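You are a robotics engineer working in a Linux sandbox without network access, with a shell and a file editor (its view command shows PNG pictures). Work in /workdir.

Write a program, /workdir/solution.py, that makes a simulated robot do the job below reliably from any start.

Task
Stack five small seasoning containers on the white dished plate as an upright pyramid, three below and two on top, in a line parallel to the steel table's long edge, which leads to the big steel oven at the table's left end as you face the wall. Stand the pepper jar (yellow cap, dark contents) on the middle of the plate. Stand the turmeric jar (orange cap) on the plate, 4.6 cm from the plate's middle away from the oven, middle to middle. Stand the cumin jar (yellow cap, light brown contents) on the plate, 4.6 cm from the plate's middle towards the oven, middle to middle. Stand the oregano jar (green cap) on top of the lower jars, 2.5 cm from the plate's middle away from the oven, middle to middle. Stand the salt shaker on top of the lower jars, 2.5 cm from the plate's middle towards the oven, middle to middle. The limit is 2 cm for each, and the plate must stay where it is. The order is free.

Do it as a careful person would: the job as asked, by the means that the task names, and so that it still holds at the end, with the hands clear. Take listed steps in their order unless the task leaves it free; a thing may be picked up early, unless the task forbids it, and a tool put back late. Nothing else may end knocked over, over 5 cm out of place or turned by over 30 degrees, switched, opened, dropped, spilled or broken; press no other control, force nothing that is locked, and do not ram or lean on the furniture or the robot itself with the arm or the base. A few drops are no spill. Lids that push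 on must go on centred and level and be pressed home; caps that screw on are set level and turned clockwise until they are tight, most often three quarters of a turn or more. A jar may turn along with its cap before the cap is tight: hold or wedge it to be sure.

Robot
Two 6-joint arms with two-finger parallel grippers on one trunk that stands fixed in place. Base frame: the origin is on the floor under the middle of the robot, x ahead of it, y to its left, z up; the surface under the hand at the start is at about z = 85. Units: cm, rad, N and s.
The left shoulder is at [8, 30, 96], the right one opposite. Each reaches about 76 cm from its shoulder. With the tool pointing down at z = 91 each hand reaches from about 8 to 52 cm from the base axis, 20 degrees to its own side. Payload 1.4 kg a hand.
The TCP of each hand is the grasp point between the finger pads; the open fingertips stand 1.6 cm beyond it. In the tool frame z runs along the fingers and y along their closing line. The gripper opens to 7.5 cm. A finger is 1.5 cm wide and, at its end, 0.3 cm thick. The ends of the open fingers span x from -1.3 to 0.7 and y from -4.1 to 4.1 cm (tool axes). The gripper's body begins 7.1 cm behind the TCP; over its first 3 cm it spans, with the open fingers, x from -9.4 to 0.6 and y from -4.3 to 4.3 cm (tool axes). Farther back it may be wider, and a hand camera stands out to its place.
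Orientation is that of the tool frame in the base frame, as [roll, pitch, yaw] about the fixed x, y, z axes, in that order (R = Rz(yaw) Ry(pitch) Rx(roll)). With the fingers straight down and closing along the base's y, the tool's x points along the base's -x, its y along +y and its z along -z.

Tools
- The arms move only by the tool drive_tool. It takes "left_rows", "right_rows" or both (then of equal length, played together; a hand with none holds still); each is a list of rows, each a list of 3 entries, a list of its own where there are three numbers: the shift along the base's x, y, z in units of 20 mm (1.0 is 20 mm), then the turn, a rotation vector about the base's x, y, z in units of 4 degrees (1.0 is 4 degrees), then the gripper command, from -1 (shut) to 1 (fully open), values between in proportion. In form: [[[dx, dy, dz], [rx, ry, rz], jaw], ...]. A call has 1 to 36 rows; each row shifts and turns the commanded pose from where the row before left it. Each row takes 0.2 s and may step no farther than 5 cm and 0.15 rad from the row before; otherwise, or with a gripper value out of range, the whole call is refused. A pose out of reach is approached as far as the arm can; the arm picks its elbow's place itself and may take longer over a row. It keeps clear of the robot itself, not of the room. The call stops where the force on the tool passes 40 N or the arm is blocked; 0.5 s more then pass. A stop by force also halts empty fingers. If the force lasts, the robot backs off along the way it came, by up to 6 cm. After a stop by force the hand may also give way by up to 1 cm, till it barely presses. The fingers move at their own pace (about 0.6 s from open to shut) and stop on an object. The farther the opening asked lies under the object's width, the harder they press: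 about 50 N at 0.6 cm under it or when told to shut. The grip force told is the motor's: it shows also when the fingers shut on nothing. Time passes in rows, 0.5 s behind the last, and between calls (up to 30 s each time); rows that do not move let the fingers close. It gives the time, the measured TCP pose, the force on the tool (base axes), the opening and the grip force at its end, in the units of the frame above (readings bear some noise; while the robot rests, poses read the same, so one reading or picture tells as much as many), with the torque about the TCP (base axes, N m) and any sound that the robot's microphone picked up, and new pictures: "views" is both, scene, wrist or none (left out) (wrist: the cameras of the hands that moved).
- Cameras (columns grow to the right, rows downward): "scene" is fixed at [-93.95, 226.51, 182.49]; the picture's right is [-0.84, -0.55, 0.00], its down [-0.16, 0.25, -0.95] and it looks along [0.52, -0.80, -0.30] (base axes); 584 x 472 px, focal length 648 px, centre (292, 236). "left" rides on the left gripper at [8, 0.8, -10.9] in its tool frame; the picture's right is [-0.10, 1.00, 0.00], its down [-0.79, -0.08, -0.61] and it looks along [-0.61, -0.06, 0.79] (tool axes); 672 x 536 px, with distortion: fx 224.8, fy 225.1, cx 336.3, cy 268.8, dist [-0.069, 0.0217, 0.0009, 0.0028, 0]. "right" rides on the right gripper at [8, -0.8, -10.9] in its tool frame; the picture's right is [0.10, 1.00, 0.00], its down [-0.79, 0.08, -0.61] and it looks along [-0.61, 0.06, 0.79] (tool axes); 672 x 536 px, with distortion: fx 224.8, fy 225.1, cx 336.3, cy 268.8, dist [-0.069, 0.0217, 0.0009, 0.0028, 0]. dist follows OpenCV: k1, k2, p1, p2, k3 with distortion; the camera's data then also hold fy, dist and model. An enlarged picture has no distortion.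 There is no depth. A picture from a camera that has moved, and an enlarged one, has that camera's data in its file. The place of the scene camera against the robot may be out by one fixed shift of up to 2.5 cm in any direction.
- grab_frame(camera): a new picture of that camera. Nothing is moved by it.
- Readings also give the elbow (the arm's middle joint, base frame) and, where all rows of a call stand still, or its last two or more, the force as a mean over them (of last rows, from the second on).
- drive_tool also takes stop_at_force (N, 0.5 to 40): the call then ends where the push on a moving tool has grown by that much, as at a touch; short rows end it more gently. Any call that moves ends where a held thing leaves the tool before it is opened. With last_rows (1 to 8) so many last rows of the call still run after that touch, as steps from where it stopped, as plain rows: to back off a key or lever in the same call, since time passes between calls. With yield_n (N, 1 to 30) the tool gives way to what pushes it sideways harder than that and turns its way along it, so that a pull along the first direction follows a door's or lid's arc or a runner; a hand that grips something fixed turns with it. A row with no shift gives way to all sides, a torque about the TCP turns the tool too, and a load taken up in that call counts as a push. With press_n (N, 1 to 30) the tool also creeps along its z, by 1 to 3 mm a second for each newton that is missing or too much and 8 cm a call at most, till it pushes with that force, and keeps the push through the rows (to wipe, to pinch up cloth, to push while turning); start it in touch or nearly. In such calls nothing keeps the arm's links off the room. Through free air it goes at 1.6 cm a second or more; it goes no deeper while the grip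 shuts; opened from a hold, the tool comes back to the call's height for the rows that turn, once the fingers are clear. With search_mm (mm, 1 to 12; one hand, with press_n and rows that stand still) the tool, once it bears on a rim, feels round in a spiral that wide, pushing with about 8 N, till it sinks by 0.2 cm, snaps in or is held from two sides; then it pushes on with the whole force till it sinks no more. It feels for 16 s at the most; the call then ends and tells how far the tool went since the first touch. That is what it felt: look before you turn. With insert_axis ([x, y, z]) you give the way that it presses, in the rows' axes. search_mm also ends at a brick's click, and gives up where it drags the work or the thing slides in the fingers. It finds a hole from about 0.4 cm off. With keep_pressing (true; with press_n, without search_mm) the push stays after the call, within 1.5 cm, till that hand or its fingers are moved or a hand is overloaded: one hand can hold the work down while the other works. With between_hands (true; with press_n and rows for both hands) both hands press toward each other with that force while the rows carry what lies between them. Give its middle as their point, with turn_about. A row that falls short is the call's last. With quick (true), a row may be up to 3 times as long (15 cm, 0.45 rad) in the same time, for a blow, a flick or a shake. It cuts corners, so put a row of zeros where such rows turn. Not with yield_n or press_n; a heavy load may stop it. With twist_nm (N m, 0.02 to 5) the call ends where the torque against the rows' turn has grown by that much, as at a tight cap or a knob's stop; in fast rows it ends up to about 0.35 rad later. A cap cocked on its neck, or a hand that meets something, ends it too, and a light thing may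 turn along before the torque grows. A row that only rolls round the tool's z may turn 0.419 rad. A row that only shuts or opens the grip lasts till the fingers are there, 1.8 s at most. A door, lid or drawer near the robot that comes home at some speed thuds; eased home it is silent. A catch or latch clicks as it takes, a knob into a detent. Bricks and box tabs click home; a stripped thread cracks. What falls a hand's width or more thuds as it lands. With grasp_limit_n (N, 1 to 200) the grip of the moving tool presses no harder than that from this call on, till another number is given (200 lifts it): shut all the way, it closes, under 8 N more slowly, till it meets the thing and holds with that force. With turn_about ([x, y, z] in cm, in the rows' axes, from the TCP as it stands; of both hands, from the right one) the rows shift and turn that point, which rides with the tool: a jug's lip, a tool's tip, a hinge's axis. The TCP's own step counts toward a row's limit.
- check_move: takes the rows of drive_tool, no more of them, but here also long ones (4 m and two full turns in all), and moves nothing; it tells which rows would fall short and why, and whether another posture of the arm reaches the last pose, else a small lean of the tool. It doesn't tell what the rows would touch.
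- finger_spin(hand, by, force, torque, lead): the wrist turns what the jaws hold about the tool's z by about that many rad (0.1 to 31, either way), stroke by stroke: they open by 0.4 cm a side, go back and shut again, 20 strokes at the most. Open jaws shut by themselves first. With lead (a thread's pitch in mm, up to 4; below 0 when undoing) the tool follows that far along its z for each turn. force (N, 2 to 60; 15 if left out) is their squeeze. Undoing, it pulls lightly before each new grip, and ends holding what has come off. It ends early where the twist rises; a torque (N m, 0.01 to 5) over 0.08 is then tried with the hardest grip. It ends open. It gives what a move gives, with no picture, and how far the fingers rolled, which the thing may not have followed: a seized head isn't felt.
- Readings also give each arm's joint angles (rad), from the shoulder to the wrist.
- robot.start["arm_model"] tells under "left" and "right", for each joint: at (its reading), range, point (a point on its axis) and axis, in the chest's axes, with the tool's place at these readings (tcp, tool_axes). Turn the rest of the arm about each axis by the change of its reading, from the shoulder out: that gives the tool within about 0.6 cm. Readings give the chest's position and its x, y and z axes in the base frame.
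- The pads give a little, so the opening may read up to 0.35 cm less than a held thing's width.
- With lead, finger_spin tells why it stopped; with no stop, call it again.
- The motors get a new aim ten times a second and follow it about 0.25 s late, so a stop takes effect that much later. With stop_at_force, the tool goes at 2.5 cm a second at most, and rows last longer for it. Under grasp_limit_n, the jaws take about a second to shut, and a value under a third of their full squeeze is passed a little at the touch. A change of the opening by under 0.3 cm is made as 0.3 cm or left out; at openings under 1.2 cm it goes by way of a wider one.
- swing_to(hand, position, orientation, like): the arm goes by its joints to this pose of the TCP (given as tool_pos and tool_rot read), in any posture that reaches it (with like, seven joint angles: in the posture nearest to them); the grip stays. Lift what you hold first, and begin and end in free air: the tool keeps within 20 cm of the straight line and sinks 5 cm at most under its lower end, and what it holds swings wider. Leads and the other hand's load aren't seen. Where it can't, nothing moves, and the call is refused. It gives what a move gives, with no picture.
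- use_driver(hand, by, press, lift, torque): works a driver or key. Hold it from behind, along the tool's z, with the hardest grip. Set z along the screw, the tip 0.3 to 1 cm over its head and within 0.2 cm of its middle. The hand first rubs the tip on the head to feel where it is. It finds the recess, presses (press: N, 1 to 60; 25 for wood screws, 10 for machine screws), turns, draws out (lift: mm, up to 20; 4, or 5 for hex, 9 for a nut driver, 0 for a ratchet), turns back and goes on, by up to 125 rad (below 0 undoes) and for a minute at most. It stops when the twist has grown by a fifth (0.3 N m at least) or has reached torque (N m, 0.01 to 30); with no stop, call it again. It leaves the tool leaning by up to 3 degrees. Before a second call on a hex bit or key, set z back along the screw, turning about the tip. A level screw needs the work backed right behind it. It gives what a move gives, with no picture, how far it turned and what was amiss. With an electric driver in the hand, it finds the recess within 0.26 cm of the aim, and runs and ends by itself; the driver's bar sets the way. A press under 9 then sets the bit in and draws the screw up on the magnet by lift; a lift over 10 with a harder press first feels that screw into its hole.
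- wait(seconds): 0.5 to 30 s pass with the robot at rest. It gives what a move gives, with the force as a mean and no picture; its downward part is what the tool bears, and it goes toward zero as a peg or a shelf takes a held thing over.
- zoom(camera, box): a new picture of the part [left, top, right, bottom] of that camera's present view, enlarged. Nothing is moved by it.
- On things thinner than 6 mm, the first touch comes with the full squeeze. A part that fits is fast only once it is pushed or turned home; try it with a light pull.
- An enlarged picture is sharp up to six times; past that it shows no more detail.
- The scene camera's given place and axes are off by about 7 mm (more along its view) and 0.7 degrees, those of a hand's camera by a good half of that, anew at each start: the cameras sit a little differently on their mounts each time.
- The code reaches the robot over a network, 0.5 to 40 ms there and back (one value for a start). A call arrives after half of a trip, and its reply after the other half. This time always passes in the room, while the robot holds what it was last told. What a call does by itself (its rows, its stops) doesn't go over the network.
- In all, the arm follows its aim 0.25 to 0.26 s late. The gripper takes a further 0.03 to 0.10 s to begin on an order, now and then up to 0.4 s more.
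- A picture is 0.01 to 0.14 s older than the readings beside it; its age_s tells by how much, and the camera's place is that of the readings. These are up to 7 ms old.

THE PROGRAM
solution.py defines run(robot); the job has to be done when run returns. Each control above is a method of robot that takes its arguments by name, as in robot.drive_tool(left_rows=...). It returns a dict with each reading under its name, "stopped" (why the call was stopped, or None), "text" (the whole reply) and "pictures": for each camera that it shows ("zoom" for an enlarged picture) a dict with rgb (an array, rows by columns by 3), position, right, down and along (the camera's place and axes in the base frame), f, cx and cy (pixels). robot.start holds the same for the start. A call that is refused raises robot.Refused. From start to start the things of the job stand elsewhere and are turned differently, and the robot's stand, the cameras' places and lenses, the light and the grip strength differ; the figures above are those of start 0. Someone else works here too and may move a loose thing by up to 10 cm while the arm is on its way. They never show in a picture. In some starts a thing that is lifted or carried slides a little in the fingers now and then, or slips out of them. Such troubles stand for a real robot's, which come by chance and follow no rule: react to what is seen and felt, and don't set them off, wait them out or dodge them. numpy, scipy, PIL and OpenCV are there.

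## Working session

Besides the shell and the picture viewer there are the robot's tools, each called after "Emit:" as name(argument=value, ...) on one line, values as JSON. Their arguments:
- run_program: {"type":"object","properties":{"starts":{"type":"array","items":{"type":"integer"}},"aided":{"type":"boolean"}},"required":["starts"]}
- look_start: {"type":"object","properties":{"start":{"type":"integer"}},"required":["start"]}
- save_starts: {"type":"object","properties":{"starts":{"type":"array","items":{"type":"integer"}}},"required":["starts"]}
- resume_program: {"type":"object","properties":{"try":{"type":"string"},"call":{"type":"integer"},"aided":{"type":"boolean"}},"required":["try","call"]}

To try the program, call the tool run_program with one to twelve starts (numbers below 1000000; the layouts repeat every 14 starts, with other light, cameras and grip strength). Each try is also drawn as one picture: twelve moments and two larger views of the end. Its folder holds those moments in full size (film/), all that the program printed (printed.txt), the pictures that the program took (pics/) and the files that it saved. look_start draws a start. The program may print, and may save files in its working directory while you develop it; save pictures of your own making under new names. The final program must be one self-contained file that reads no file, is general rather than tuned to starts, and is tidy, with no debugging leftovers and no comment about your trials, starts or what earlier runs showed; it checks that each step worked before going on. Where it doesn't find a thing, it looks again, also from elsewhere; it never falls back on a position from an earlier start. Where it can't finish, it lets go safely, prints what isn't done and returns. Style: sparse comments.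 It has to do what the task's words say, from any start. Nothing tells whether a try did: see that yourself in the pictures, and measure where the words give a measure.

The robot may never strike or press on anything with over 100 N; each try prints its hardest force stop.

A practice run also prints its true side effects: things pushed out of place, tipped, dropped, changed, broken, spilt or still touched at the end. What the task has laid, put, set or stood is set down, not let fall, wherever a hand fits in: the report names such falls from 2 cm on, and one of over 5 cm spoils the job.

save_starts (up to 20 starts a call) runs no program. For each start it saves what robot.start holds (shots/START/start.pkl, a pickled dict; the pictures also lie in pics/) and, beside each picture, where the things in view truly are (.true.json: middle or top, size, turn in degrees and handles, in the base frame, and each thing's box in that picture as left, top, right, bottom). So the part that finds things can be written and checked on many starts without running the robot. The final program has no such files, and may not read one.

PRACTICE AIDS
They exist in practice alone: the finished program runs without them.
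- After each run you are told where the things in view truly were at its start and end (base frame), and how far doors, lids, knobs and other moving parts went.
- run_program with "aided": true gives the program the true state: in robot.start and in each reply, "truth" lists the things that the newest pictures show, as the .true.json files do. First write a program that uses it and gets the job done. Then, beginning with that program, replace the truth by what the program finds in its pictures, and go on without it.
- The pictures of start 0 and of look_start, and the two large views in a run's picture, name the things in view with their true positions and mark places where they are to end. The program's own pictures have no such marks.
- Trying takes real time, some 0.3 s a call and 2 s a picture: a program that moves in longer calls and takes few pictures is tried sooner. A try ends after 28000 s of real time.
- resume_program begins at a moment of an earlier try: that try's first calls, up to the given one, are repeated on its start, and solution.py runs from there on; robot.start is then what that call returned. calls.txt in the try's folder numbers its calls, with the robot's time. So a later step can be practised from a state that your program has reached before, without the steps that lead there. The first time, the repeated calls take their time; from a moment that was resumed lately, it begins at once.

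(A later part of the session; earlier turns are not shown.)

```bash
cd /workdir; cat src/b_*.py
```

```text
# Profiles are (radius, height above the foot).
JAR_CAP = [(1.90, 8.5), (1.95, 8.6), (1.95, 10.1), (1.88, 10.25), (1.75, 10.3)]
JAR_BODY = [(1.90, 0.03), (2.07, 0.17), (2.14, 0.5), (2.14, 7.0), (1.85, 8.5)]
JAR_LABEL = (1.0, 5.7)
SALT_CAP = [(1.63, 6.65), (1.63, 7.7), (1.45, 8.1), (0.6, 8.7)]
SALT_BODY = [(2.1, 0.0), (1.85, 5.5), (1.55, 6.65)]
SALT_FILL = [(1.83, 0.4), (1.67, 5.0)]
TIMER_CAP = [(3.05, 4.9), (2.9, 5.6), (2.0, 6.1)]
TIMER_BODY = [(3.1, 0.0), (3.1, 4.9)]
PLATE_RIM = (10.0, 2.0)
PLATE_FLOOR = 0.62

CIRCLE = np.linspace(0, 2 * np.pi, 48, endpoint=False)
FRONT = np.linspace(-1.05, 1.05, 9)
HUES = {'yellow': (40, 62, 0.55), 'orange': (14, 29, 0.55), 'green': (105, 155, 0.33), 'red': (-14, 8, 0.5)}
TINTS = {'yellow': (0.5, 0.5, -1.0), 'orange': (1.0, -0.5, -0.5), 'green': (-1.2, 1.8, -0.6),
         'red': (1.0, -0.5, -0.5), 'white': (0.2, 0.3, 0.5), 'dark': (-0.2, -0.3, -0.5)}


def contrast_of(drop, tint):
    """How much a change of colour looks like the edge of something with this tint, or of anything."""
    return drop @ TINTS[tint] if tint else np.linalg.norm(drop, axis=-1) / np.sqrt(3)


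class View:
    """A hand camera's picture; pos and rot are the present estimate of its true pose."""

    def __init__(self, picture, gains):
        self.rgb = picture['rgb'].astype(np.float32) * gains
        self.soft = cv2.GaussianBlur(self.rgb, (0, 0), 0.7)
        self.light = np.log(self.soft + 15)
        self.hsv = cv2.cvtColor(self.soft / 255, cv2.COLOR_RGB2HSV)
        self.hsv[..., 0] = (self.hsv[..., 0] + 30) % 360 - 30
        self.size = np.array(self.rgb.shape[1::-1])
        self.focal = np.array([picture['f'], picture.get('fy', picture['f'])])
        self.centre = np.array([picture['cx'], picture['cy']]) - 0.5
        self.dist = np.array(picture.get('dist', np.zeros(5)), float)
        self.pos = np.array(picture['position'], float)
        self.rot = Rotation.from_matrix(np.transpose([picture[k] for k in ('right', 'down', 'along')])).as_matrix()
        self.patches = {colour: self.blobs(colour) for colour in HUES}

    def depth(self, points):
        return (points - self.pos) @ self.rot[:, 2]

    def project(self, points):
        local = (points - self.pos) @ self.rot
        depth = np.maximum(local[..., 2], 0.3)
        x, y = np.clip(local[..., 0] / depth, -3, 3), np.clip(local[..., 1] / depth, -3, 3)
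        k1, k2, p1, p2, k3 = self.dist
        r = x * x + y * y
        gain = 1 + r * (k1 + r * (k2 + r * k3))
        bent = np.stack([x * gain + 2 * p1 * x * y + p2 * (r + 2 * x * x),
                         y * gain + 2 * p2 * x * y + p1 * (r + 2 * y * y)], -1)
        return bent * self.focal + self.centre

    def rays(self, pixels):
        flat = ((np.reshape(pixels, (-1, 1, 2)) - self.centre) / self.focal).astype(np.float64)
        flat = cv2.undistortPointsIter(flat, np.eye(3), self.dist, None, None, (3, 30, 1e-7))[:, 0]
        return unit(np.c_[flat, np.ones(len(flat))] @ self.rot.T)

    def at_height(self, pixel, z):
        ray = self.rays(pixel)[0]
        return self.pos + ray * (z - self.pos[2]) / min(ray[2], -0.05)

    def inside(self, pixels, border=3):
        return ((pixels > border) & (pixels < self.size - 1 - border)).all(-1)

    def pick(self, image, pixels):
        """Nearest-pixel lookup."""
        index = np.clip(np.rint(pixels).astype(int), 0, self.size - 1)
        return image[index[..., 1], index[..., 0]]

    def coloured(self, colour):
        low, high, saturation = HUES[colour]
        hue = self.hsv[..., 0]
        return (hue > low) & (hue < high) & (self.hsv[..., 1] > saturation) & (self.hsv[..., 2] > 0.12)

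    def blobs(self, colour):
        """Centres and areas of the patches of one cap colour, largest first."""
        mask = cv2.morphologyEx(self.coloured(colour).astype(np.uint8), cv2.MORPH_OPEN, np.ones((3, 3), np.uint8))
        count, labels, stats, centres = cv2.connectedComponentsWithStats(mask)
        found = []
        for i in range(1, count):
            left, top, width, height, area = stats[i]
            if area < 25:
                continue
            box = np.s_[top:top + height, left:left + width]
            value = np.median(self.hsv[box][labels[box] == i, 2])
            if value > (0.15 if colour == 'green' else 0.27):
                found.append((centres[i], area))
        return sorted(found, key=lambda blob: -blob[1])

    def polygon(self, points):
        return cv2.convexHull(self.project(points).astype(np.float32))[:, 0]

    def silhouette(self, points, count):
        """Evenly spread points of a convex cloud's outline, and their outward normals in the picture."""
        local = (points - self.pos) @ self.rot
        flat = (local[:, :2] / np.maximum(local[:, 2:], 0.3)).astype(np.float32)
        hull = cv2.convexHull(flat, returnPoints=False)[:, 0]
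        hull = np.r_[hull, hull[0]]
        way = np.r_[0, np.cumsum(np.linalg.norm(np.diff(flat[hull], axis=0), axis=1))]
        at = (np.arange(count)[:, None] + [0.5, 0.2, 0.8]) / count * way[-1]
        spots = np.stack([np.interp(at, way, points[hull, k]) for k in range(3)], -1)
        pixels = self.project(spots)
        return spots[:, 0], self.normals(pixels[:, 2] - pixels[:, 1], pixels[:, 0] - pixels[:, 0].mean(0))

    def curve(self, points, outward):
        """Normals in the picture of a curve, on the side of the directions `outward`."""
        pixels = self.project(points)
        return self.normals(np.gradient(pixels, axis=0), self.project(points + 0.1 * outward) - pixels)

    @staticmethod
    def normals(tangents, outward):
        normals = unit(np.c_[tangents[:, 1], -tangents[:, 0]])
        return normals * np.where((normals * outward).sum(1) < 0, -1, 1)[:, None]

    def edges(self, pixels, normals, reach, tint):
        """Offsets along the normals to the best edges within reach, and their contrast."""
        steps = np.arange(-np.ceil(reach.max()) - 1, np.ceil(reach.max()) + 1.1, 0.5)
        lines = pixels[:, None] + steps[:, None] * normals[:, None]
        colours = 0
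        for slide in (-1.0, 0.0, 1.0):
            grid = (lines + slide * normals[:, None, ::-1] * [1, -1]).astype(np.float32)
            colours += cv2.remap(self.soft, grid, None, cv2.INTER_LINEAR, borderMode=cv2.BORDER_REPLICATE) / 3
        drop = contrast_of(colours[:, :-2] - colours[:, 2:], tint)
        steps = steps[1:-1]
        nearness = np.exp(-0.7 * (steps / reach[:, None]) ** 2) * (abs(steps) <= reach[:, None])
        peak = (drop >= np.roll(drop, 1, 1)) & (drop >= np.roll(drop, -1, 1))
        score = (drop * nearness * peak)[:, 1:-1]
        best, row = score.argmax(1) + 1, np.arange(len(pixels))
        before, top, after = drop[row, best - 1], drop[row, best], drop[row, best + 1]
        offsets = steps[best] + 0.25 * (before - after) / np.minimum(before - 2 * top + after, -1e-3)
        return offsets, top * (score.max(1) > 0)


def finger_points(width, side):
    return FINGER * [1, side, 1] + [0, side * width / 2, 0]


def find_camera_shift(views, mount):
    """How far the camera sits from its nominal place, from the outline of the open fingers."""
    view = copy.copy(views[0])
    view.pos, view.rot = mount
    share = np.array([0.125, 0.375, 0.625, 0.875])[:, None, None]
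    corners = [finger_points(OPEN, side) for side in (-1, 1)]
    points = np.concatenate([(c[:-1] + share * np.diff(c, axis=0)).reshape(-1, 3) for c in corners])
    along = np.concatenate([np.tile(np.diff(c, axis=0), (len(share), 1)) for c in corners])
    tangents = unit(view.project(points + 0.01 * along) - view.project(points))
    slopes = []
    for other in views:
        grey = cv2.GaussianBlur(np.log(other.rgb.mean(2) + 12), (0, 0), 0.9)
        slopes.append(np.dstack([cv2.Sobel(grey, -1, 1, 0), cv2.Sobel(grey, -1, 0, 1)]))
    shift = np.zeros(3)
    for spans, steps in (((1.0, 1.0, 2.0), (0.08, 0.08, 0.2)), ((0.1, 0.1, 0.24), (0.02, 0.02, 0.04))):
        ranges = [np.arange(-span, span + 1e-6, step) for span, step in zip(spans, steps)]
        shifts = shift + np.stack(np.meshgrid(*ranges), -1).reshape(-1, 3) @ view.rot.T
        pixels = view.project(points - shifts[:, None]).astype(np.float32)
        score = 0
        for slope in slopes:
            gx, gy = np.moveaxis(cv2.remap(slope, pixels, None, cv2.INTER_LINEAR), -1, 0)
            across = abs(gx * tangents[:, 1] - gy * tangents[:, 0])
            lengthwise = abs(gx * tangents[:, 0] + gy * tangents[:, 1])
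            score = score + np.sqrt(np.maximum(across - lengthwise, 0)).mean(1)
        shift = shifts[score.argmax()]
    return shift


# An edge to look for. error is the model's in cm, part is 0 for the body and 1 for the cap, worth its weight as evidence.
Outline = namedtuple('Outline', 'points normals tint error part worth optional', defaults=[False])
# Pairs of points just inside and outside something white, and the side that each pair is on.
Probes = namedtuple('Probes', 'inner outer sides')


class Thing:
    """A body of revolution. Its state is its foot and a tilt, in the base frame or its holder's.

    grips are the (height, width) at which it can be held; tiers the (radius, height) of cylinders that cover it.
    """
    tiers = [(3.2, 6.2)]

    def __init__(self, world, name, colour, body, cap):
        self.world, self.name, self.colour = world, name, colour
        self.index = world.reserve(6)
        self.body, self.cap = rings(body, CIRCLE), rings(cap, CIRCLE)
        self.radius = max(r for r, _ in body + cap)
        self.height = cap[-1][1]
        self.cap_height = (cap[0][1] + cap[-1][1]) / 2
        self.rest_axis = UP
        self.holder = self.as_taken = None
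        self.known = False
        self.misses = 0
        self.shades = ()

    def local(self):
        state = self.world.state[self.index]
        return state[:3], turn(state[3:]) @ self.rest_axis

    def pose(self):
        foot, axis = self.local()
        if self.holder:
            pos, rot = self.holder.pose()
            return pos + rot @ foot, rot @ axis
        return foot.copy(), axis

    @property
    def foot(self):
        return self.pose()[0]

    @property
    def upright(self):
        return self.pose()[1][2] > 0.95

    @property
    def missing(self):
        return not self.known or self.misses > 0

    def put(self, foot, axis=UP, spread=(3.0, 3.0, 0.02), tilt=0.1, holder=None):
        """Start the estimate anew; spread in cm and tilt in degrees are its uncertainty."""
        self.holder, self.known, self.misses = holder, True, 0
        if holder:
            pos, rot = holder.pose()
            foot, axis = (foot - pos) @ rot, axis @ rot
        self.rest_axis = np.array(axis, float)
        self.world.forget(self.index, np.r_[foot, 0, 0, 0])
        self.loosen(spread, tilt)

    def find_at(self, foot, spread):
        self.put(foot, spread=(spread, spread, 0.02))
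        self.shades = ()

    def drop(self):
        """It has left the fingers: expect it below them."""
        self.put(self.world.ground(self.foot), spread=(1.5, 1.5, 0.02))
        self.misses = 1

    def take(self, arm):
        self.put(*self.pose(), spread=0.25, tilt=2.0, holder=arm)
        self.as_taken = self.local()

    def recall_hold(self, view=None):
        """Go back to how it was taken, and on to where it has slid in a picture."""
        pos, rot = self.holder.pose()
        self.put(pos + rot @ self.as_taken[0], rot @ self.as_taken[1], 0.25, 3.0, self.holder)
        if view:
            self.follow_slide(view)

    def evidence(self, view, shifts):
        """How well its outlines show in a picture when it is moved by each of a grid of shifts."""
        score = 0
        for outline in self.outlines(view):
            pixels = view.project(outline.points + shifts[:, :, None])
            gap = 0.1 * view.focal[0] / np.maximum(view.depth(outline.points), 5.0)[:, None] * outline.normals
            drop = sum(np.sign(k) * view.pick(view.light, pixels - k * gap) for k in (-2, -0.8, 0.8, 2))
            step = np.tanh(np.maximum(contrast_of(drop, outline.tint), 0)).sum(-1) / max(len(gap), 4)
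            score += outline.worth * (step + maximum_filter1d(step, 3, axis=0)) / 2
        return score

    def follow_slide(self, view):
        """Search the plane between the fingers for where it has got to."""
        axis, rot = self.pose()[1], self.holder.pose()[1]
        ahead, down = np.meshgrid(np.arange(-2.4, 2.5, 0.2), np.arange(-1.2, 6.0, 0.1))
        shifts = ahead[..., None] * unit(np.cross(rot[:, 1], axis)) - down[..., None] * axis
        likely = 0.15 * (np.hypot(ahead, down) < 0.35) - 0.15 * (down < -0.35) - 0.08 * abs(ahead)
        shift = shifts.reshape(-1, 3)[(self.evidence(view, shifts) + likely).argmax()]
        if np.linalg.norm(shift) > 0.45:
            self.world.state[self.index][:3] += shift @ rot
            self.loosen((0.25, 0.08, 0.2), 2.5)

    def loosen(self, spread, tilt=0.0):
        """Add uncertainty. For a held thing the last spread is along its axis, and the tilt is about the grip."""
        foot, axis = self.local()
        frame, arm = (frame_facing(axis, np.array([0.0, 1.0, 0.0])), foot) if self.holder else (np.eye(3), np.zeros(3))
        across = np.eye(3) - np.outer(axis, axis)
        swing = np.r_[np.cross(np.eye(3), arm).T @ across, across] * np.radians(tilt)
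        shift = np.r_[frame.T * spread, np.zeros((3, 3))]
        self.world.cov[self.index, self.index] += swing @ swing.T + shift @ shift.T

    def twists(self):
        """How each entry of the state moves this thing: rows are shift at the origin, then turn."""
        twists = self.holder.twists() if self.holder else np.zeros((6, len(self.world.state)))
        rot = self.holder.pose()[1] if self.holder else np.eye(3)
        twists[:, self.index] = np.block([[rot, np.cross(self.foot, rot.T).T], [np.zeros((3, 3)), rot]])
        return twists

    def posts(self):
        """Upright cylinders (x, y, radius, bottom, top) that cover it."""
        foot, axis = self.pose()
        if self.upright:
            return [(*(foot + axis * height)[:2], radius, 0.0, foot[2] + height) for radius, height in self.tiers]
        centres = foot + np.outer(np.linspace(1.0, self.height - 1.0, 6), axis)
        return [(x, y, self.radius, 0.0, z + self.radius) for x, y, z in centres]

    def frame(self, view):
        foot, axis = self.pose()
        return foot, frame_facing(axis, view.pos - foot)

    def outlines(self, view):
        foot, frame = self.frame(view)
        points, normals = view.silhouette(foot + self.cap @ frame, 40)
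        local = (points - foot) @ frame.T
        keep = (local[:, 0] > -0.3) | (local[:, 2] > self.cap[0, 2] + 0.2)
        if self.holder is not view.arm:
            return [Outline(points[keep], normals[keep], self.colour, *((0.02, 1, 2.0) if self.colour else (0.08, 1, 0.7)))]
        # Between the fingers a cap is in the shade.
        keep = local[:, 2] > self.cap[0, 2] + 0.2
        rim = foot + rings([self.cap[0, ::2]], FRONT) @ frame
        return [Outline(points[keep], normals[keep], None, 0.08, 1, 0.7),
                Outline(rim, view.curve(rim, -frame[2]), 'dark', 0.08, 1, 0.7, optional=True)]


class Jar(Thing):
    grips = [(5.2, 4.25), (9.4, 3.9)]
    tiers = [(2.15, 8.0), (1.95, 10.3)]

    def __init__(self, world, name, colour):
        super().__init__(world, name, colour, JAR_BODY, JAR_CAP)

    def outlines(self, view):
        foot, frame = self.frame(view)
        points, normals = view.silhouette(foot + self.body @ frame, 44)
        heights = (points - foot) @ frame[2]
        parts = super().outlines(view)
        for keep in (heights < 0.6, (heights >= 0.6) & (heights < 6.6)):
            parts.append(Outline(points[keep], normals[keep], None, 0.07, 0, 0.6))
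        for height, outward in zip(JAR_LABEL, (-frame[2], frame[2])):
            points = foot + rings([(2.15, height)], FRONT) @ frame
            parts.append(Outline(points, view.curve(points, outward), 'white', 0.04, 0, 0.8, optional=True))
        return parts

    def note_contents(self, view, labels):
        """Record how light the contents look above the label, against the cap."""
        foot, frame = self.frame(view)
        reds = []
        for part, profile in enumerate(([(2.1, 6.1), (2.1, 6.4)], [(1.95, 9.0), (1.95, 9.7)])):
            pixels = view.project(foot + rings(profile, np.linspace(-0.8, 0.8, 7)) @ frame)
            clear = view.inside(pixels) & (view.pick(labels, pixels) == self.world.label(self, part))
            if clear.sum() < 8:
                return
            reds.append(np.median(view.pick(view.soft, pixels[clear])[:, 0]))
        self.shades += (reds[0] / (reds[1] + 1),)


class Shaker(Thing):
    grips = [(4.2, 3.9), (7.4, 3.3)]
    tiers = [(2.1, 5.5), (1.65, 8.1), (0.9, 8.8)]

    def __init__(self, world):
        super().__init__(world, 'salt', None, SALT_BODY, SALT_CAP)
        self.fill = rings(SALT_FILL, CIRCLE)
        sides = [np.pi / 2, -np.pi / 2]
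        heights = (1.0, 2.0, 3.3, 4.3)
        front = (-0.6, -0.2, 0.2, 0.6)
        self.probes = Probes(np.r_[rings([(1.3, z) for z in heights], sides), rings([(1.8, 1.0)], front)],
                             np.r_[rings([(2.3, z) for z in heights], sides), rings([(2.2, 0.0)], front)],
                             np.r_[[0, 1] * len(heights), [2] * len(front)])
        circle = rings([(1.0, 0.0)], CIRCLE[::4]) @ about(1, -0.9)
        self.lying_probes = Probes(2.0 * UP + 1.2 * circle, 2.0 * UP + 3.2 * circle, np.arange(12) // 4)

    def outlines(self, view):
        foot, frame = self.frame(view)
        return super().outlines(view) + [Outline(*view.silhouette(foot + self.fill @ frame, 44), 'white', 0.04, 0, 2.0)]


class Plate(Thing):
    tiers = [PLATE_RIM]

    def __init__(self, world):
        super().__init__(world, 'plate', None, [(6.0, 0.0), PLATE_RIM], [PLATE_RIM])
        radius, height = PLATE_RIM
        self.probes = Probes(*(rings([(radius + step, height)], CIRCLE[::2]) for step in (-0.7, 0.7)), np.arange(24) // 6)

    def outlines(self, view):
        foot, frame = self.frame(view)
        points = foot + rings([PLATE_RIM], np.linspace(0, 2 * np.pi, 96, endpoint=False)) @ frame
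        return [Outline(points, view.curve(points, unit(points - points.mean(0))), 'white', 0.05, 1, 2.0)]
```

```bash
cd /workdir; cat src/c_*.py
```

```text
# Shares of a thing's outline: to count as seen, and to be believed in a new place.
SEEN, SURE = 0.4, 0.58


class Arm:
    """One arm: its readings and its calibration.

    The calibration holds joint offsets, the hand's shift and turn, the stand's shift,
    and the play in joints and place that changes from move to move.
    """
    STEADY = np.r_[np.radians([1.0, 1.2, 1.0, 2.5, 2.0, 3.0]), [0.4] * 3, np.radians([0.5] * 3), [0.2] * 3]
    PLAY = np.r_[np.radians([0.22, 0.08, 0.1, 0.12, 0.15, 0.15]), [0.06] * 3]

    def __init__(self, world, hand, start):
        self.world, self.hand, self.side = world, hand, SIDE[hand]
        self.index = world.reserve(24)
        self.play = slice(self.index.start + 15, self.index.stop)
        self.note(start)
        self.opening = OPEN
        self.lead = np.zeros(6)
        self.pictured_at = self.read[0]
        picture = start['pictures'][hand]
        height, width = picture['rgb'].shape[:2]
        wrist = picture['rgb'][height - 60:height - 15, width // 2 - 15:width // 2 + 40].mean((0, 1))
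        self.gains = np.float32(np.clip(wrist[1] / wrist, 0.88, 1.14))
        self.start_view = view = View(picture, self.gains)
        pos, rot = self.read
        self.mount = (view.pos - pos) @ rot, rot.T @ view.rot
        self.camera_shift = np.zeros(3)

    def note(self, reply):
        hand = self.hand
        self.read = np.array(reply[hand + '_tool_pos']), Rotation.from_euler('xyz', reply[hand + '_tool_rot']).as_matrix()
        self.width = reply[hand + '_width']

    def view_of(self, picture):
        view = View(picture, self.gains)
        rot = view.rot @ self.mount[1].T
        self.read = view.pos - rot @ self.mount[0], rot
        view.arm, view.readings = self, [(arm.read, arm.width) for arm in self.world.arms]
        return view

    def errors(self):
        state = self.world.state[self.index]
        return state[:6] + state[15:21], state[6:9], turn(state[9:12]), state[12:15] + state[21:]

    def pose(self):
        """Where the tool truly is."""
        joints, shift, twist, stand = self.errors()
        pos, rot = forward(self.hand, inverse(self.hand, *self.read)[0] + joints)[:2]
        return pos + rot @ shift + stand, rot @ twist

    def stance(self):
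        return stance_of(*self.pose())

    def joints_for(self, pos, rot):
        """The joint readings that bring the tool truly to a pose, and the reach left over."""
        joints, shift, twist, stand = self.errors()
        rot = rot @ twist.T
        q, spare = inverse(self.hand, pos - rot @ shift - stand, rot)
        q = q - joints
        return q, np.minimum(spare, (UPPER_ARM + FOREARM) * (1 - np.cos(np.maximum(q[..., 2], 0) / 2)))

    def reading_for(self, pos, rot):
        return forward(self.hand, self.joints_for(pos, rot)[0])[:2]

    def twists(self):
        pos, rot, points, axes = forward(self.hand, inverse(self.hand, *self.read)[0] + self.errors()[0])
        joints = np.r_[np.cross(points, axes).T, np.transpose(axes)]
        slide = np.eye(6, 3)
        twists = np.zeros((6, len(self.world.state)))
        twists[:, self.index] = np.c_[joints, slide @ rot, np.r_[np.cross(pos, rot.T).T, rot], slide, joints, slide]
        return twists

    def aim(self, view):
        pos, rot = self.pose()
        view.pos, view.rot = pos + rot @ (self.mount[0] + self.camera_shift), rot @ self.mount[1]

    def camera(self):
        """The camera where it is now, for projecting only."""
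        view = copy.copy(self.start_view)
        self.aim(view)
        return view

    def refresh_play(self):
        """The farther the arm has gone since it was last seen, the less of its play is known."""
        keep = 0.9 * np.exp(-np.linalg.norm(self.read[0] - self.pictured_at) / 3.0)
        self.pictured_at = self.read[0]
        world = self.world
        world.state[self.play] *= keep
        world.cov[self.play] *= keep
        world.cov[:, self.play] *= keep
        world.cov[self.play, self.play] += np.diag(self.PLAY ** 2 * (1 - keep ** 2))

    def loosen(self):
        self.world.cov[self.play, self.play] += np.diag((5 * self.PLAY) ** 2)

    def solids(self):
        """Convex clouds that cover the gripper: two fingers, its body, the wrist."""
        pos, rot = self.pose()
        heel = np.array([(x, y, -5.6) for x in (0.8, -9.3) for y in (0.0, 2.3)])
        clouds = [np.r_[finger_points(self.width, side), heel * [1, side, 1] + [0, side * self.width / 2, 0]]
                  for side in (-1, 1)]
        clouds.append(np.array(list(itertools.product((0.8, -9.4), (-4.5, 4.5), (-5.6, -9.0)))))
        clouds.append(rings([(3.1, -9.0), (3.1, -22.0)], CIRCLE[::6]) + [-4.3, 0, 0])
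        return [pos + cloud @ rot.T for cloud in clouds]


class World:
    """The estimate of everything, and its update from pictures."""
    HAND_LABEL = 255

    def __init__(self, start):
        self.state = np.zeros(0)
        self.bloom = self.reserve(1)
        self.arms = [Arm(self, hand, start) for hand in SIDE]
        self.pepper, self.cumin = Jar(self, 'pepper', 'yellow'), Jar(self, 'cumin', 'yellow')
        self.turmeric, self.oregano = Jar(self, 'turmeric', 'orange'), Jar(self, 'oregano', 'green')
        self.salt, self.plate = Shaker(self), Plate(self)
        self.timer = Thing(self, 'timer', 'red', TIMER_BODY, TIMER_CAP)
        self.containers = [self.pepper, self.cumin, self.turmeric, self.oregano, self.salt]
        self.things = self.containers + [self.timer, self.plate]
        self.extent = np.array([np.inf, -20.0]), np.array([-np.inf, 20.0])
        self.cov = np.zeros((len(self.state),) * 2)
        for arm in self.arms:
            self.cov[arm.index, arm.index] = np.diag(np.r_[Arm.STEADY, Arm.PLAY] ** 2)
        heights = [arm.index.start + 14 for arm in self.arms]
        self.cov[np.ix_(heights, heights)] += 0.7 ** 2

    def reserve(self, count):
        self.state = np.r_[self.state, np.zeros(count)]
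        return slice(len(self.state) - count, len(self.state))

    def forget(self, index, value):
        self.state[index] = value
        self.cov[index] = self.cov[:, index] = 0

    def other(self, arm):
        return self.arms[arm is self.arms[0]]

    def missing(self):
        """What the job needs and has not been seen where it should be, or has not been told apart."""
        return [thing for thing in self.containers + [self.plate]
                if thing.missing or (thing.colour == 'yellow' and not thing.shades)]

    def load_of(self, arm):
        return next((thing for thing in self.containers if thing.holder is arm), None)

    def known(self):
        return [thing for thing in self.things if thing.known]

    def in_view(self, view):
        found = []
        for thing in self.known():
            foot, frame = thing.frame(view)
            points = foot + np.r_[thing.body, thing.cap] @ frame
            ahead = view.depth(points) > 2.0
            if (ahead.all() or thing is self.plate) and (view.inside(view.project(points)) & ahead).any():
                found.append(thing)
        return found

    def label(self, thing, part):
        return 2 * self.things.index(thing) + part + 1

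    def draw(self, view, things):
        """A picture of which part of which thing should show where, and each label's distance."""
        shapes = []
        for thing in things:
            if thing is not self.plate:
                foot, frame = thing.frame(view)
                distance = np.linalg.norm(np.cross(foot - view.pos, frame[2])) if frame[2, 2] > 0.7 else \
                    np.linalg.norm(foot + frame[2] * thing.height / 2 - view.pos)
                distance = 0.2 if thing.holder is view.arm else distance
                shapes.append((distance, self.label(thing, 0), foot + thing.body @ frame))
                shapes.append((distance - 0.01, self.label(thing, 1), foot + thing.cap @ frame))
        for arm in self.arms:
            for cloud, own in zip(arm.solids(), (0.5, 0.5, 0.1, 0.1)):
                cloud = cloud[view.depth(cloud) > 0.5]
                if len(cloud) > 3:
                    distance = own if arm is view.arm else np.linalg.norm(cloud - view.pos, axis=1).min() - 1.0
                    shapes.append((distance, self.HAND_LABEL, cloud))
        labels = np.zeros(view.rgb.shape[:2], np.uint8)
        distances = np.full(labels.shape, 1e3, np.float32)
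        for distance, label, cloud in sorted(shapes, key=lambda shape: -shape[0]):
            polygon = np.int32(view.polygon(cloud) * 4)
            cv2.fillConvexPoly(labels, polygon, label, shift=2)
            cv2.fillConvexPoly(distances, polygon, float(distance), shift=2)
        return labels, distances

    def slopes(self, view, thing, points, normals):
        """Derivatives by the state of the points' places in the picture along the normals."""
        pixels = view.project(points)
        pull = np.stack([((view.project(points + 0.01 * step) - pixels) * normals).sum(1) for step in np.eye(3)], 1) / 0.01
        return np.c_[pull, np.cross(points, pull)] @ (thing.twists() - view.arm.twists())

    def solve(self, prior, slopes, errors, weights):
        """One Gauss-Newton step from the prior state; returns the covariance after it."""
        information = slopes.T @ (slopes * weights[:, None])
        cov = np.linalg.solve(np.eye(len(prior)) + self.cov @ information, self.cov)
        self.state = prior + cov @ slopes.T @ (weights * (errors + slopes @ (self.state - prior)))
        return (cov + cov.T) / 2

    def cap_spot(self, view, thing):
        """The cap's middle, its pixel and its area in the picture."""
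        foot, frame = thing.frame(view)
        polygon = view.polygon(foot + thing.cap @ frame)
        moments = cv2.moments(polygon)
        area = max(moments['m00'], 1e-6)
        return foot + frame[2] * thing.cap_height, np.array([moments['m10'], moments['m01']]) / area, area

    def match_caps(self, view, things):
        """Pair each coloured cap with the nearest patch that its uncertainty allows."""
        options = []
        for thing in things:
            if thing.colour and thing.holder is not view.arm:
                middle, pixel, area = self.cap_spot(view, thing)
                slopes = self.slopes(view, thing, np.array([middle, middle]), np.eye(2))
                spread = slopes @ self.cov @ slopes.T + np.eye(2) * (1.0 + 0.03 * area)
                for number, (centre, size) in enumerate(view.patches[thing.colour]):
                    miss = (centre - pixel) @ np.linalg.solve(spread, centre - pixel)
                    if miss < 14 and 0.15 < size / area < 3.0:
                        options.append((miss + 6 * np.log(size / area) ** 2, thing, number))
        pairs, taken = {}, set()
        for _, thing, number in sorted(options, key=lambda option: option[0]):
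            if thing not in pairs and (thing.colour, number) not in taken:
                pairs[thing] = view.patches[thing.colour][number]
                taken.add((thing.colour, number))
        return pairs

    def fit_caps(self, view, prior, pairs):
        cov = self.cov
        for step in range(4 if pairs else 0):
            slopes, errors, weights = [], [], []
            for thing, (centre, size) in pairs.items():
                middle, pixel, area = self.cap_spot(view, thing)
                noise = 1.0 + np.sqrt(area) * (0.05 + 0.5 * min(abs(1 - size / area), 1.0))
                slopes.append(self.slopes(view, thing, np.array([middle, middle]), np.eye(2)))
                errors.append(centre - pixel)
                weights.append(np.ones(2) / (noise ** 2 + (step > 0) * (errors[-1] @ errors[-1]) / 2))
            cov = self.solve(prior, *map(np.concatenate, (slopes, errors, weights)))
            view.arm.aim(view)
        return cov

    def find_edges(self, view, things, cov):
        """For each outline: its thing, itself, the part in sight, slopes, offsets to the edges, noise, doubt, and which were found."""
        labels, distances = self.draw(view, things)
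        found = []
        for thing in things:
            for outline in thing.outlines(view):
                points, normals, tint, error, part = outline[:5]
                pixels = view.project(points)
                scale = view.focal[0] / np.maximum(view.depth(points), 1.0)
                margin = (1.5 + 0.1 * scale)[:, None] * normals
                inner, outer = view.pick(labels, pixels - margin), view.pick(labels, pixels + 1.5 * margin)
                own = self.label(thing, part)
                if thing is self.plate:
                    clear = (inner == 0) & (outer == 0)
                else:
                    behind = view.pick(distances, pixels + 1.5 * margin) > view.pick(distances, pixels - margin) - 0.02
                    alike = [self.label(other, k) for other in things for k in (0, 1)
                             if other is not thing and tint in ('yellow', 'orange') and other.colour in ('yellow', 'orange')]
                    clear = (inner == own) & behind & ~np.isin(outer, alike + [own + 1] * (part == 0))
                clear &= view.inside(pixels, 5) & (view.depth(points) > 2.0)
                if clear.sum() < 3:
                    continue
                points, normals, pixels, scale = points[clear], normals[clear], pixels[clear], scale[clear]
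                slopes = self.slopes(view, thing, points, normals)
                slopes[:, self.bloom] = bool(tint)
                doubt = np.sqrt(np.maximum(np.einsum('ij,jk,ik->i', slopes, cov, slopes), 0))
                noise = np.hypot(0.25, error * scale * (4 if thing is self.timer else 1))
                reach = np.clip(3 * np.hypot(doubt, noise), 2.0, np.maximum(0.9 * scale, 4.0))
                offsets, contrast = view.edges(pixels, normals, reach, tint)
                good = contrast > max(9.0 if outline.optional else 3.0 if tint else 5.0, 0.3 * np.percentile(contrast, 80) * bool(tint))
                offsets = offsets - self.state[self.bloom] * bool(tint)
                found.append((thing, outline, clear.mean(), slopes, offsets, noise, doubt, good))
        return found

    def fit_edges(self, view, prior, things, cov, rounds):
        for _ in range(rounds):
            found = self.find_edges(view, things, cov)
            if not found:
                return cov, found
            slopes, offsets, noise, doubt, good = (np.concatenate([row[k] for row in found]) for k in range(3, 8))
            # Neighbouring points of one outline err alike, so each outline counts as a few points.
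            shared = np.concatenate([np.full(len(row[7]), max(row[7].sum() / 10, 1.0)) for row in found])
            start, errors, tolerance = self.state.copy(), offsets, np.hypot(noise, doubt)
            for _ in range(4):
                weights = good / (1 + (errors / (1.5 * tolerance)) ** 2) ** 2 / (noise ** 2 + 0.3 * (tolerance - noise) ** 2) / shared
                self.state = start
                cov = self.solve(prior, slopes, offsets, weights)
                errors = offsets - slopes @ (self.state - start)
                tolerance = noise + 0.5 * (tolerance - noise)
            view.arm.aim(view)
        return cov, self.find_edges(view, things, cov)

    @staticmethod
    def judge(found):
        """For each thing that should show: the share of its outlines that does."""
        hits, totals = {}, {}
        for thing, outline, in_sight, _, offsets, noise, _, good in found:
            share = np.mean(good & (abs(offsets) < 0.4 + 2.5 * noise))
            weight = outline.worth * min(2 * in_sight, 1) * (share if outline.optional else 1)
            hits[thing] = hits.get(thing, 0) + weight * share
            totals[thing] = totals.get(thing, 0) + weight
        return {thing: hits[thing] / total for thing, total in totals.items() if total > 1.1}

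    def recall(self, view):
        """Take the arms to be where they were in this picture."""
        for arm, reading in zip(self.arms, view.readings):
            arm.read, arm.width = reading
        view.arm.aim(view)

    def advance_to(self, view):
        """Like recall, for a picture that is about to be fitted."""
        self.recall(view)
        for arm in self.arms:
            arm.refresh_play()
        view.arm.aim(view)

    def align(self, views):
        """First fit: the caps' places and the arms' calibration, from the colour patches of all views."""
        for colour in HUES:
            things = [thing for thing in self.things if thing.colour == colour]
            sightings = [self.under_caps(view, things[0], things[0].cap_height)[:len(things)] for view in views]
            for thing, (foot, _) in zip(things, max(sightings, key=lambda spots: (len(spots), spots[-1][1] if spots else 0))):
                thing.put(foot, spread=(8.0, 8.0, 0.02))
        prior, cov = self.state.copy(), self.cov
        for tolerance in (40, 30, 20, 14, 10, 7, 5, 4):
            rows = []
            for view in views:
                self.recall(view)
                for thing in self.in_view(view):
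                    middle, pixel, area = self.cap_spot(view, thing)
                    errors = [centre - pixel for centre, size in view.patches[thing.colour] if 0.3 < size / area < 2.5]
                    if errors:
                        error = min(errors, key=np.linalg.norm)
                        weight = 1 / (4 + 0.01 * area) / (1 + error @ error / tolerance ** 2) ** 2
                        rows.append((self.slopes(view, thing, np.array([middle, middle]), np.eye(2)), error, [weight] * 2))
            if rows:
                cov = self.solve(prior, *map(np.concatenate, zip(*rows)))
        self.cov = 0.96 * cov + 0.04 * self.cov

    def save(self):
        return self.state.copy(), self.cov.copy(), [dict(vars(thing)) for thing in self.things]

    def restore(self, saved):
        self.state, self.cov = saved[0].copy(), saved[1].copy()
        for thing, values in zip(self.things, saved[2]):
            vars(thing).update(values)

    def fit(self, view):
        """Fit the estimate to a picture, leaving out what does not show. Returns how well each thing showed (0 to 1)."""
        self.recall(view)
        prior, things, failed = self.state.copy(), self.in_view(view), {}
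        while True:
            cov = self.fit_caps(view, prior, self.match_caps(view, things))
            cov, found = self.fit_edges(view, prior, things, cov, 4)
            shares = self.judge(found)
            if min(shares.values(), default=1) >= SEEN:
                self.cov = cov
                return {**shares, **failed}
            failed.update({thing: share for thing, share in shares.items() if share < SEEN})
            things = [thing for thing in things if thing not in failed]
            self.state = prior.copy()
            view.arm.aim(view)

    def guesses(self, view, thing, others):
        """Changes to the estimate that might explain why a thing did not show as expected."""
        if thing.holder:
            return [partial(thing.recall_hold, view), partial(thing.loosen, 0.3, 6.0)]
        guesses = [partial(thing.loosen, (0.8, 0.8, 0.05), 2.0)] * (thing in self.in_view(view))
        if others is not None:
            for foot, spread in self.candidates(view, thing, others):
                if not thing.known or np.linalg.norm(foot - thing.foot) > 1.5:
                    guesses.append(partial(thing.find_at, foot, spread))
        return guesses

    def observe(self, view, others=None):
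        """Update from one picture and return the things seen.

        Given a list of other recent views, missing things are also sought elsewhere.
        """
        self.advance_to(view)
        for thing in self.known():
            thing.loosen(*(((0.05, 0.05, 0.15), 2.0) if thing.holder else ((0.03, 0.03, 0.0), 0.0)))
        if self.load_of(view.arm):
            self.load_of(view.arm).follow_slide(view)
        self.forget(self.bloom, 0.0)
        self.cov[self.bloom, self.bloom] = 0.2 ** 2
        prior = self.save()
        shares, result = self.fit(view), self.save()
        for thing in [None] + self.things:
            self.restore(result)
            self.recall(view)
            if not thing:
                guesses = [view.arm.loosen] if sum(shares.values()) < 0.7 * len(shares) else []
            elif shares.get(thing, not thing.missing) < SURE:
                guesses = self.guesses(view, thing, others if shares.get(thing, 0) < SEEN else None)
            else:
                continue
            base = prior
            for guess in guesses:
                self.restore(base)
                self.recall(view)
                guess()
                changed, trial = self.save(), self.fit(view)
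                gain = sum(share - shares.get(each, 0 if each is thing else share) for each, share in trial.items())
                if gain > 0.15 and trial.get(thing, not thing) >= SURE:
                    prior, shares, result = changed, trial, self.save()
        self.restore(result)
        self.recall(view)
        for thing, share in shares.items():
            thing.misses = 0 if share >= SEEN else thing.misses + 1
        for pair in itertools.combinations([thing for thing in self.known() if thing in self.containers], 2):
            if not any(thing.holder or thing.misses for thing in pair) and np.linalg.norm(pair[0].foot - pair[1].foot) < 2.5:
                min(pair, key=lambda thing: shares.get(thing, 0) + bool(thing.colour)).known = False
        seen = {thing: share for thing, share in shares.items() if share >= SEEN and thing.known}
        labels = self.draw(view, self.in_view(view))[0]
        for jar in seen.keys() & {self.pepper, self.cumin}:
            jar.note_contents(view, labels)
        self.shares = shares
        return set(seen)

    def take_stock(self):
        """Name the yellow-capped jars (the pepper is the darker), and note how far the table is known to reach."""
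        if np.median(self.pepper.shades) > np.median(self.cumin.shades):
            self.pepper, self.cumin = self.cumin, self.pepper
            self.pepper.name, self.cumin.name = 'pepper', 'cumin'
        for thing in self.known():
            if thing.upright:
                radius = min(thing.radius, 6.0)
                self.extent = np.minimum(self.extent[0], thing.foot[:2] - radius), np.maximum(self.extent[1], thing.foot[:2] + radius)

    @staticmethod
    def held_at(thing):
        """How far up a held thing the fingers are."""
        foot, axis = thing.local()
        return -foot @ axis

    def ground(self, point):
        """The point on the table or the plate below a point."""
        on_plate = self.plate.known and np.linalg.norm((point - self.plate.foot)[:2]) < PLATE_RIM[0] - 1
        return np.r_[point[:2], TABLE + PLATE_FLOOR * on_plate]

    def under_caps(self, view, thing, height):
        """Points of the ground over which a patch, that is no other thing's, could be its cap; each with its area."""
        self.recall(view)
        taken = [self.cap_spot(view, other) for other in self.in_view(view)
                 if other.colour == thing.colour and other is not thing and not other.missing]
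        spots = []
        for centre, size in view.patches[thing.colour]:
            spot = self.ground(view.at_height(centre, TABLE + height))
            spot[:2] = view.at_height(centre, spot[2] + height)[:2]
            expected = cv2.contourArea(view.polygon(spot + thing.cap + UP * (height - thing.cap_height))) + 1
            if on_table(spot, 8.0) and 0.45 < size / expected < 1.9 \
                    and all(np.linalg.norm(centre - pixel) > 0.8 * np.sqrt(area) for _, pixel, area in taken):
                spots.append((spot, size))
        return spots

    def candidates(self, view, thing, others):
        """Where else a missing thing might stand: foot and spread."""
        if thing.colour:
            return [(foot, 2.5) for foot, _ in self.under_caps(view, thing, thing.cap_height)[:3]]
        foot, score = self.sweep(thing, thing.probes, [view] + [other for other in others if other is not view])
        self.recall(view)
        return [(foot if thing is self.plate else self.ground(foot), 0.7)] if score > 0.3 else []

    def lying_poses(self, thing, views):
        """Feet and axes with which a container on its side fits the pictures, the best first."""
        if thing.colour:
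            mark, spots = thing.cap_height, []
            for view in views:
                spots += [spot for spot, _ in self.under_caps(view, thing, thing.radius)
                          if all(np.linalg.norm(spot - other) > 2.0 for other in spots)]
        else:
            mark, spots = np.mean(SALT_FILL, 0)[1], [self.ground(self.sweep(thing, thing.lying_probes, views)[0])]
        shifts = np.stack(np.meshgrid(*[np.arange(-2.5, 2.6, 0.25)] * 2, [0.0]), -1)[:, :, 0]
        poses = []
        for spot, axis in itertools.product(spots[:4], rings([(1.0, 0.0)], CIRCLE[::2])):
            thing.put(spot + UP * thing.radius - axis * mark, axis)
            score = np.zeros(shifts.shape[:2])
            for view in views:
                self.recall(view)
                if thing in self.in_view(view):
                    score += maximum_filter(thing.evidence(view, shifts), 2)
            poses.append((score.max(), thing.foot + shifts.reshape(-1, 3)[score.argmax()], axis))
        return [pose[1:] for pose in sorted(poses, key=lambda pose: -pose[0])]

    def find_lying(self, thing, views):
        """Take a container to have fallen over if that explains several pictures better."""
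        def agreement():
            shares = []
            for view in views:
                self.advance_to(view)
                shares.append(self.fit(view).get(thing))
            shares = [share for share in shares if share is not None]
            return sum(shares) / (len(shares) + 0.5)

        saved = self.save()
        results = [(max(agreement(), 0.5), saved)]
        if results[0][0] < 0.65:
            for foot, axis in self.lying_poses(thing, views)[:4]:
                self.restore(saved)
                thing.put(foot, axis, (0.6, 0.6, 0.15), 4.0)
                results.append((agreement(), self.save()))
        self.restore(max(results, key=lambda result: result[0])[1])
        self.recall(views[-1])

    def sweep(self, thing, probes, views):
        """Search the table for a white thing. Returns the best foot and its score."""
        feet = np.stack(np.meshgrid(np.arange(32, 92, 0.5), np.arange(-75, 75, 0.5), [TABLE]), -1).reshape(-1, 3)
        total, seen = np.zeros(len(feet)), np.zeros(len(feet))
        groups = probes.sides == np.unique(probes.sides)[:, None]
        for view in views:
            self.recall(view)
            others = [other for other in self.in_view(view) if other is not thing]
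            hidden = cv2.dilate(self.draw(view, others)[0], np.ones((3, 3), np.uint8)) > 0
            white = view.light.min(2)
            frames = frame_facing(UP, view.pos - feet)
            inner, outer = (view.project(feet[:, None] + probe @ frames) for probe in (probes.inner, probes.outer))
            clear = view.inside(inner) & view.inside(outer) & ~view.pick(hidden, inner) & ~view.pick(hidden, outer)
            step = np.clip(view.pick(white, inner) - view.pick(white, outer), -0.2, 0.5) * 2
            counts = clear @ groups.T.astype(float)
            means = np.where(counts > 0, (step * clear) @ groups.T / np.maximum(counts, 1), 1.0)
            weight = clear.mean(1) ** 2
            total += weight * (means.min(1) + (step * clear).sum(1) / np.maximum(clear.sum(1), 1)) / 2
            seen += weight
        score = total / (seen + 0.5)
        for other in self.known():
            if other is not thing and not other.misses and self.plate not in (other, thing):
                score[np.linalg.norm(feet - other.foot, axis=1) < other.radius + thing.radius - 0.7] = 0
        return feet[score.argmax()], score.max()


def on_table(foot, slack=0.0):
    return 32 - slack < foot[0] < 92 + slack and abs(foot[1]) < 75 + slack
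```

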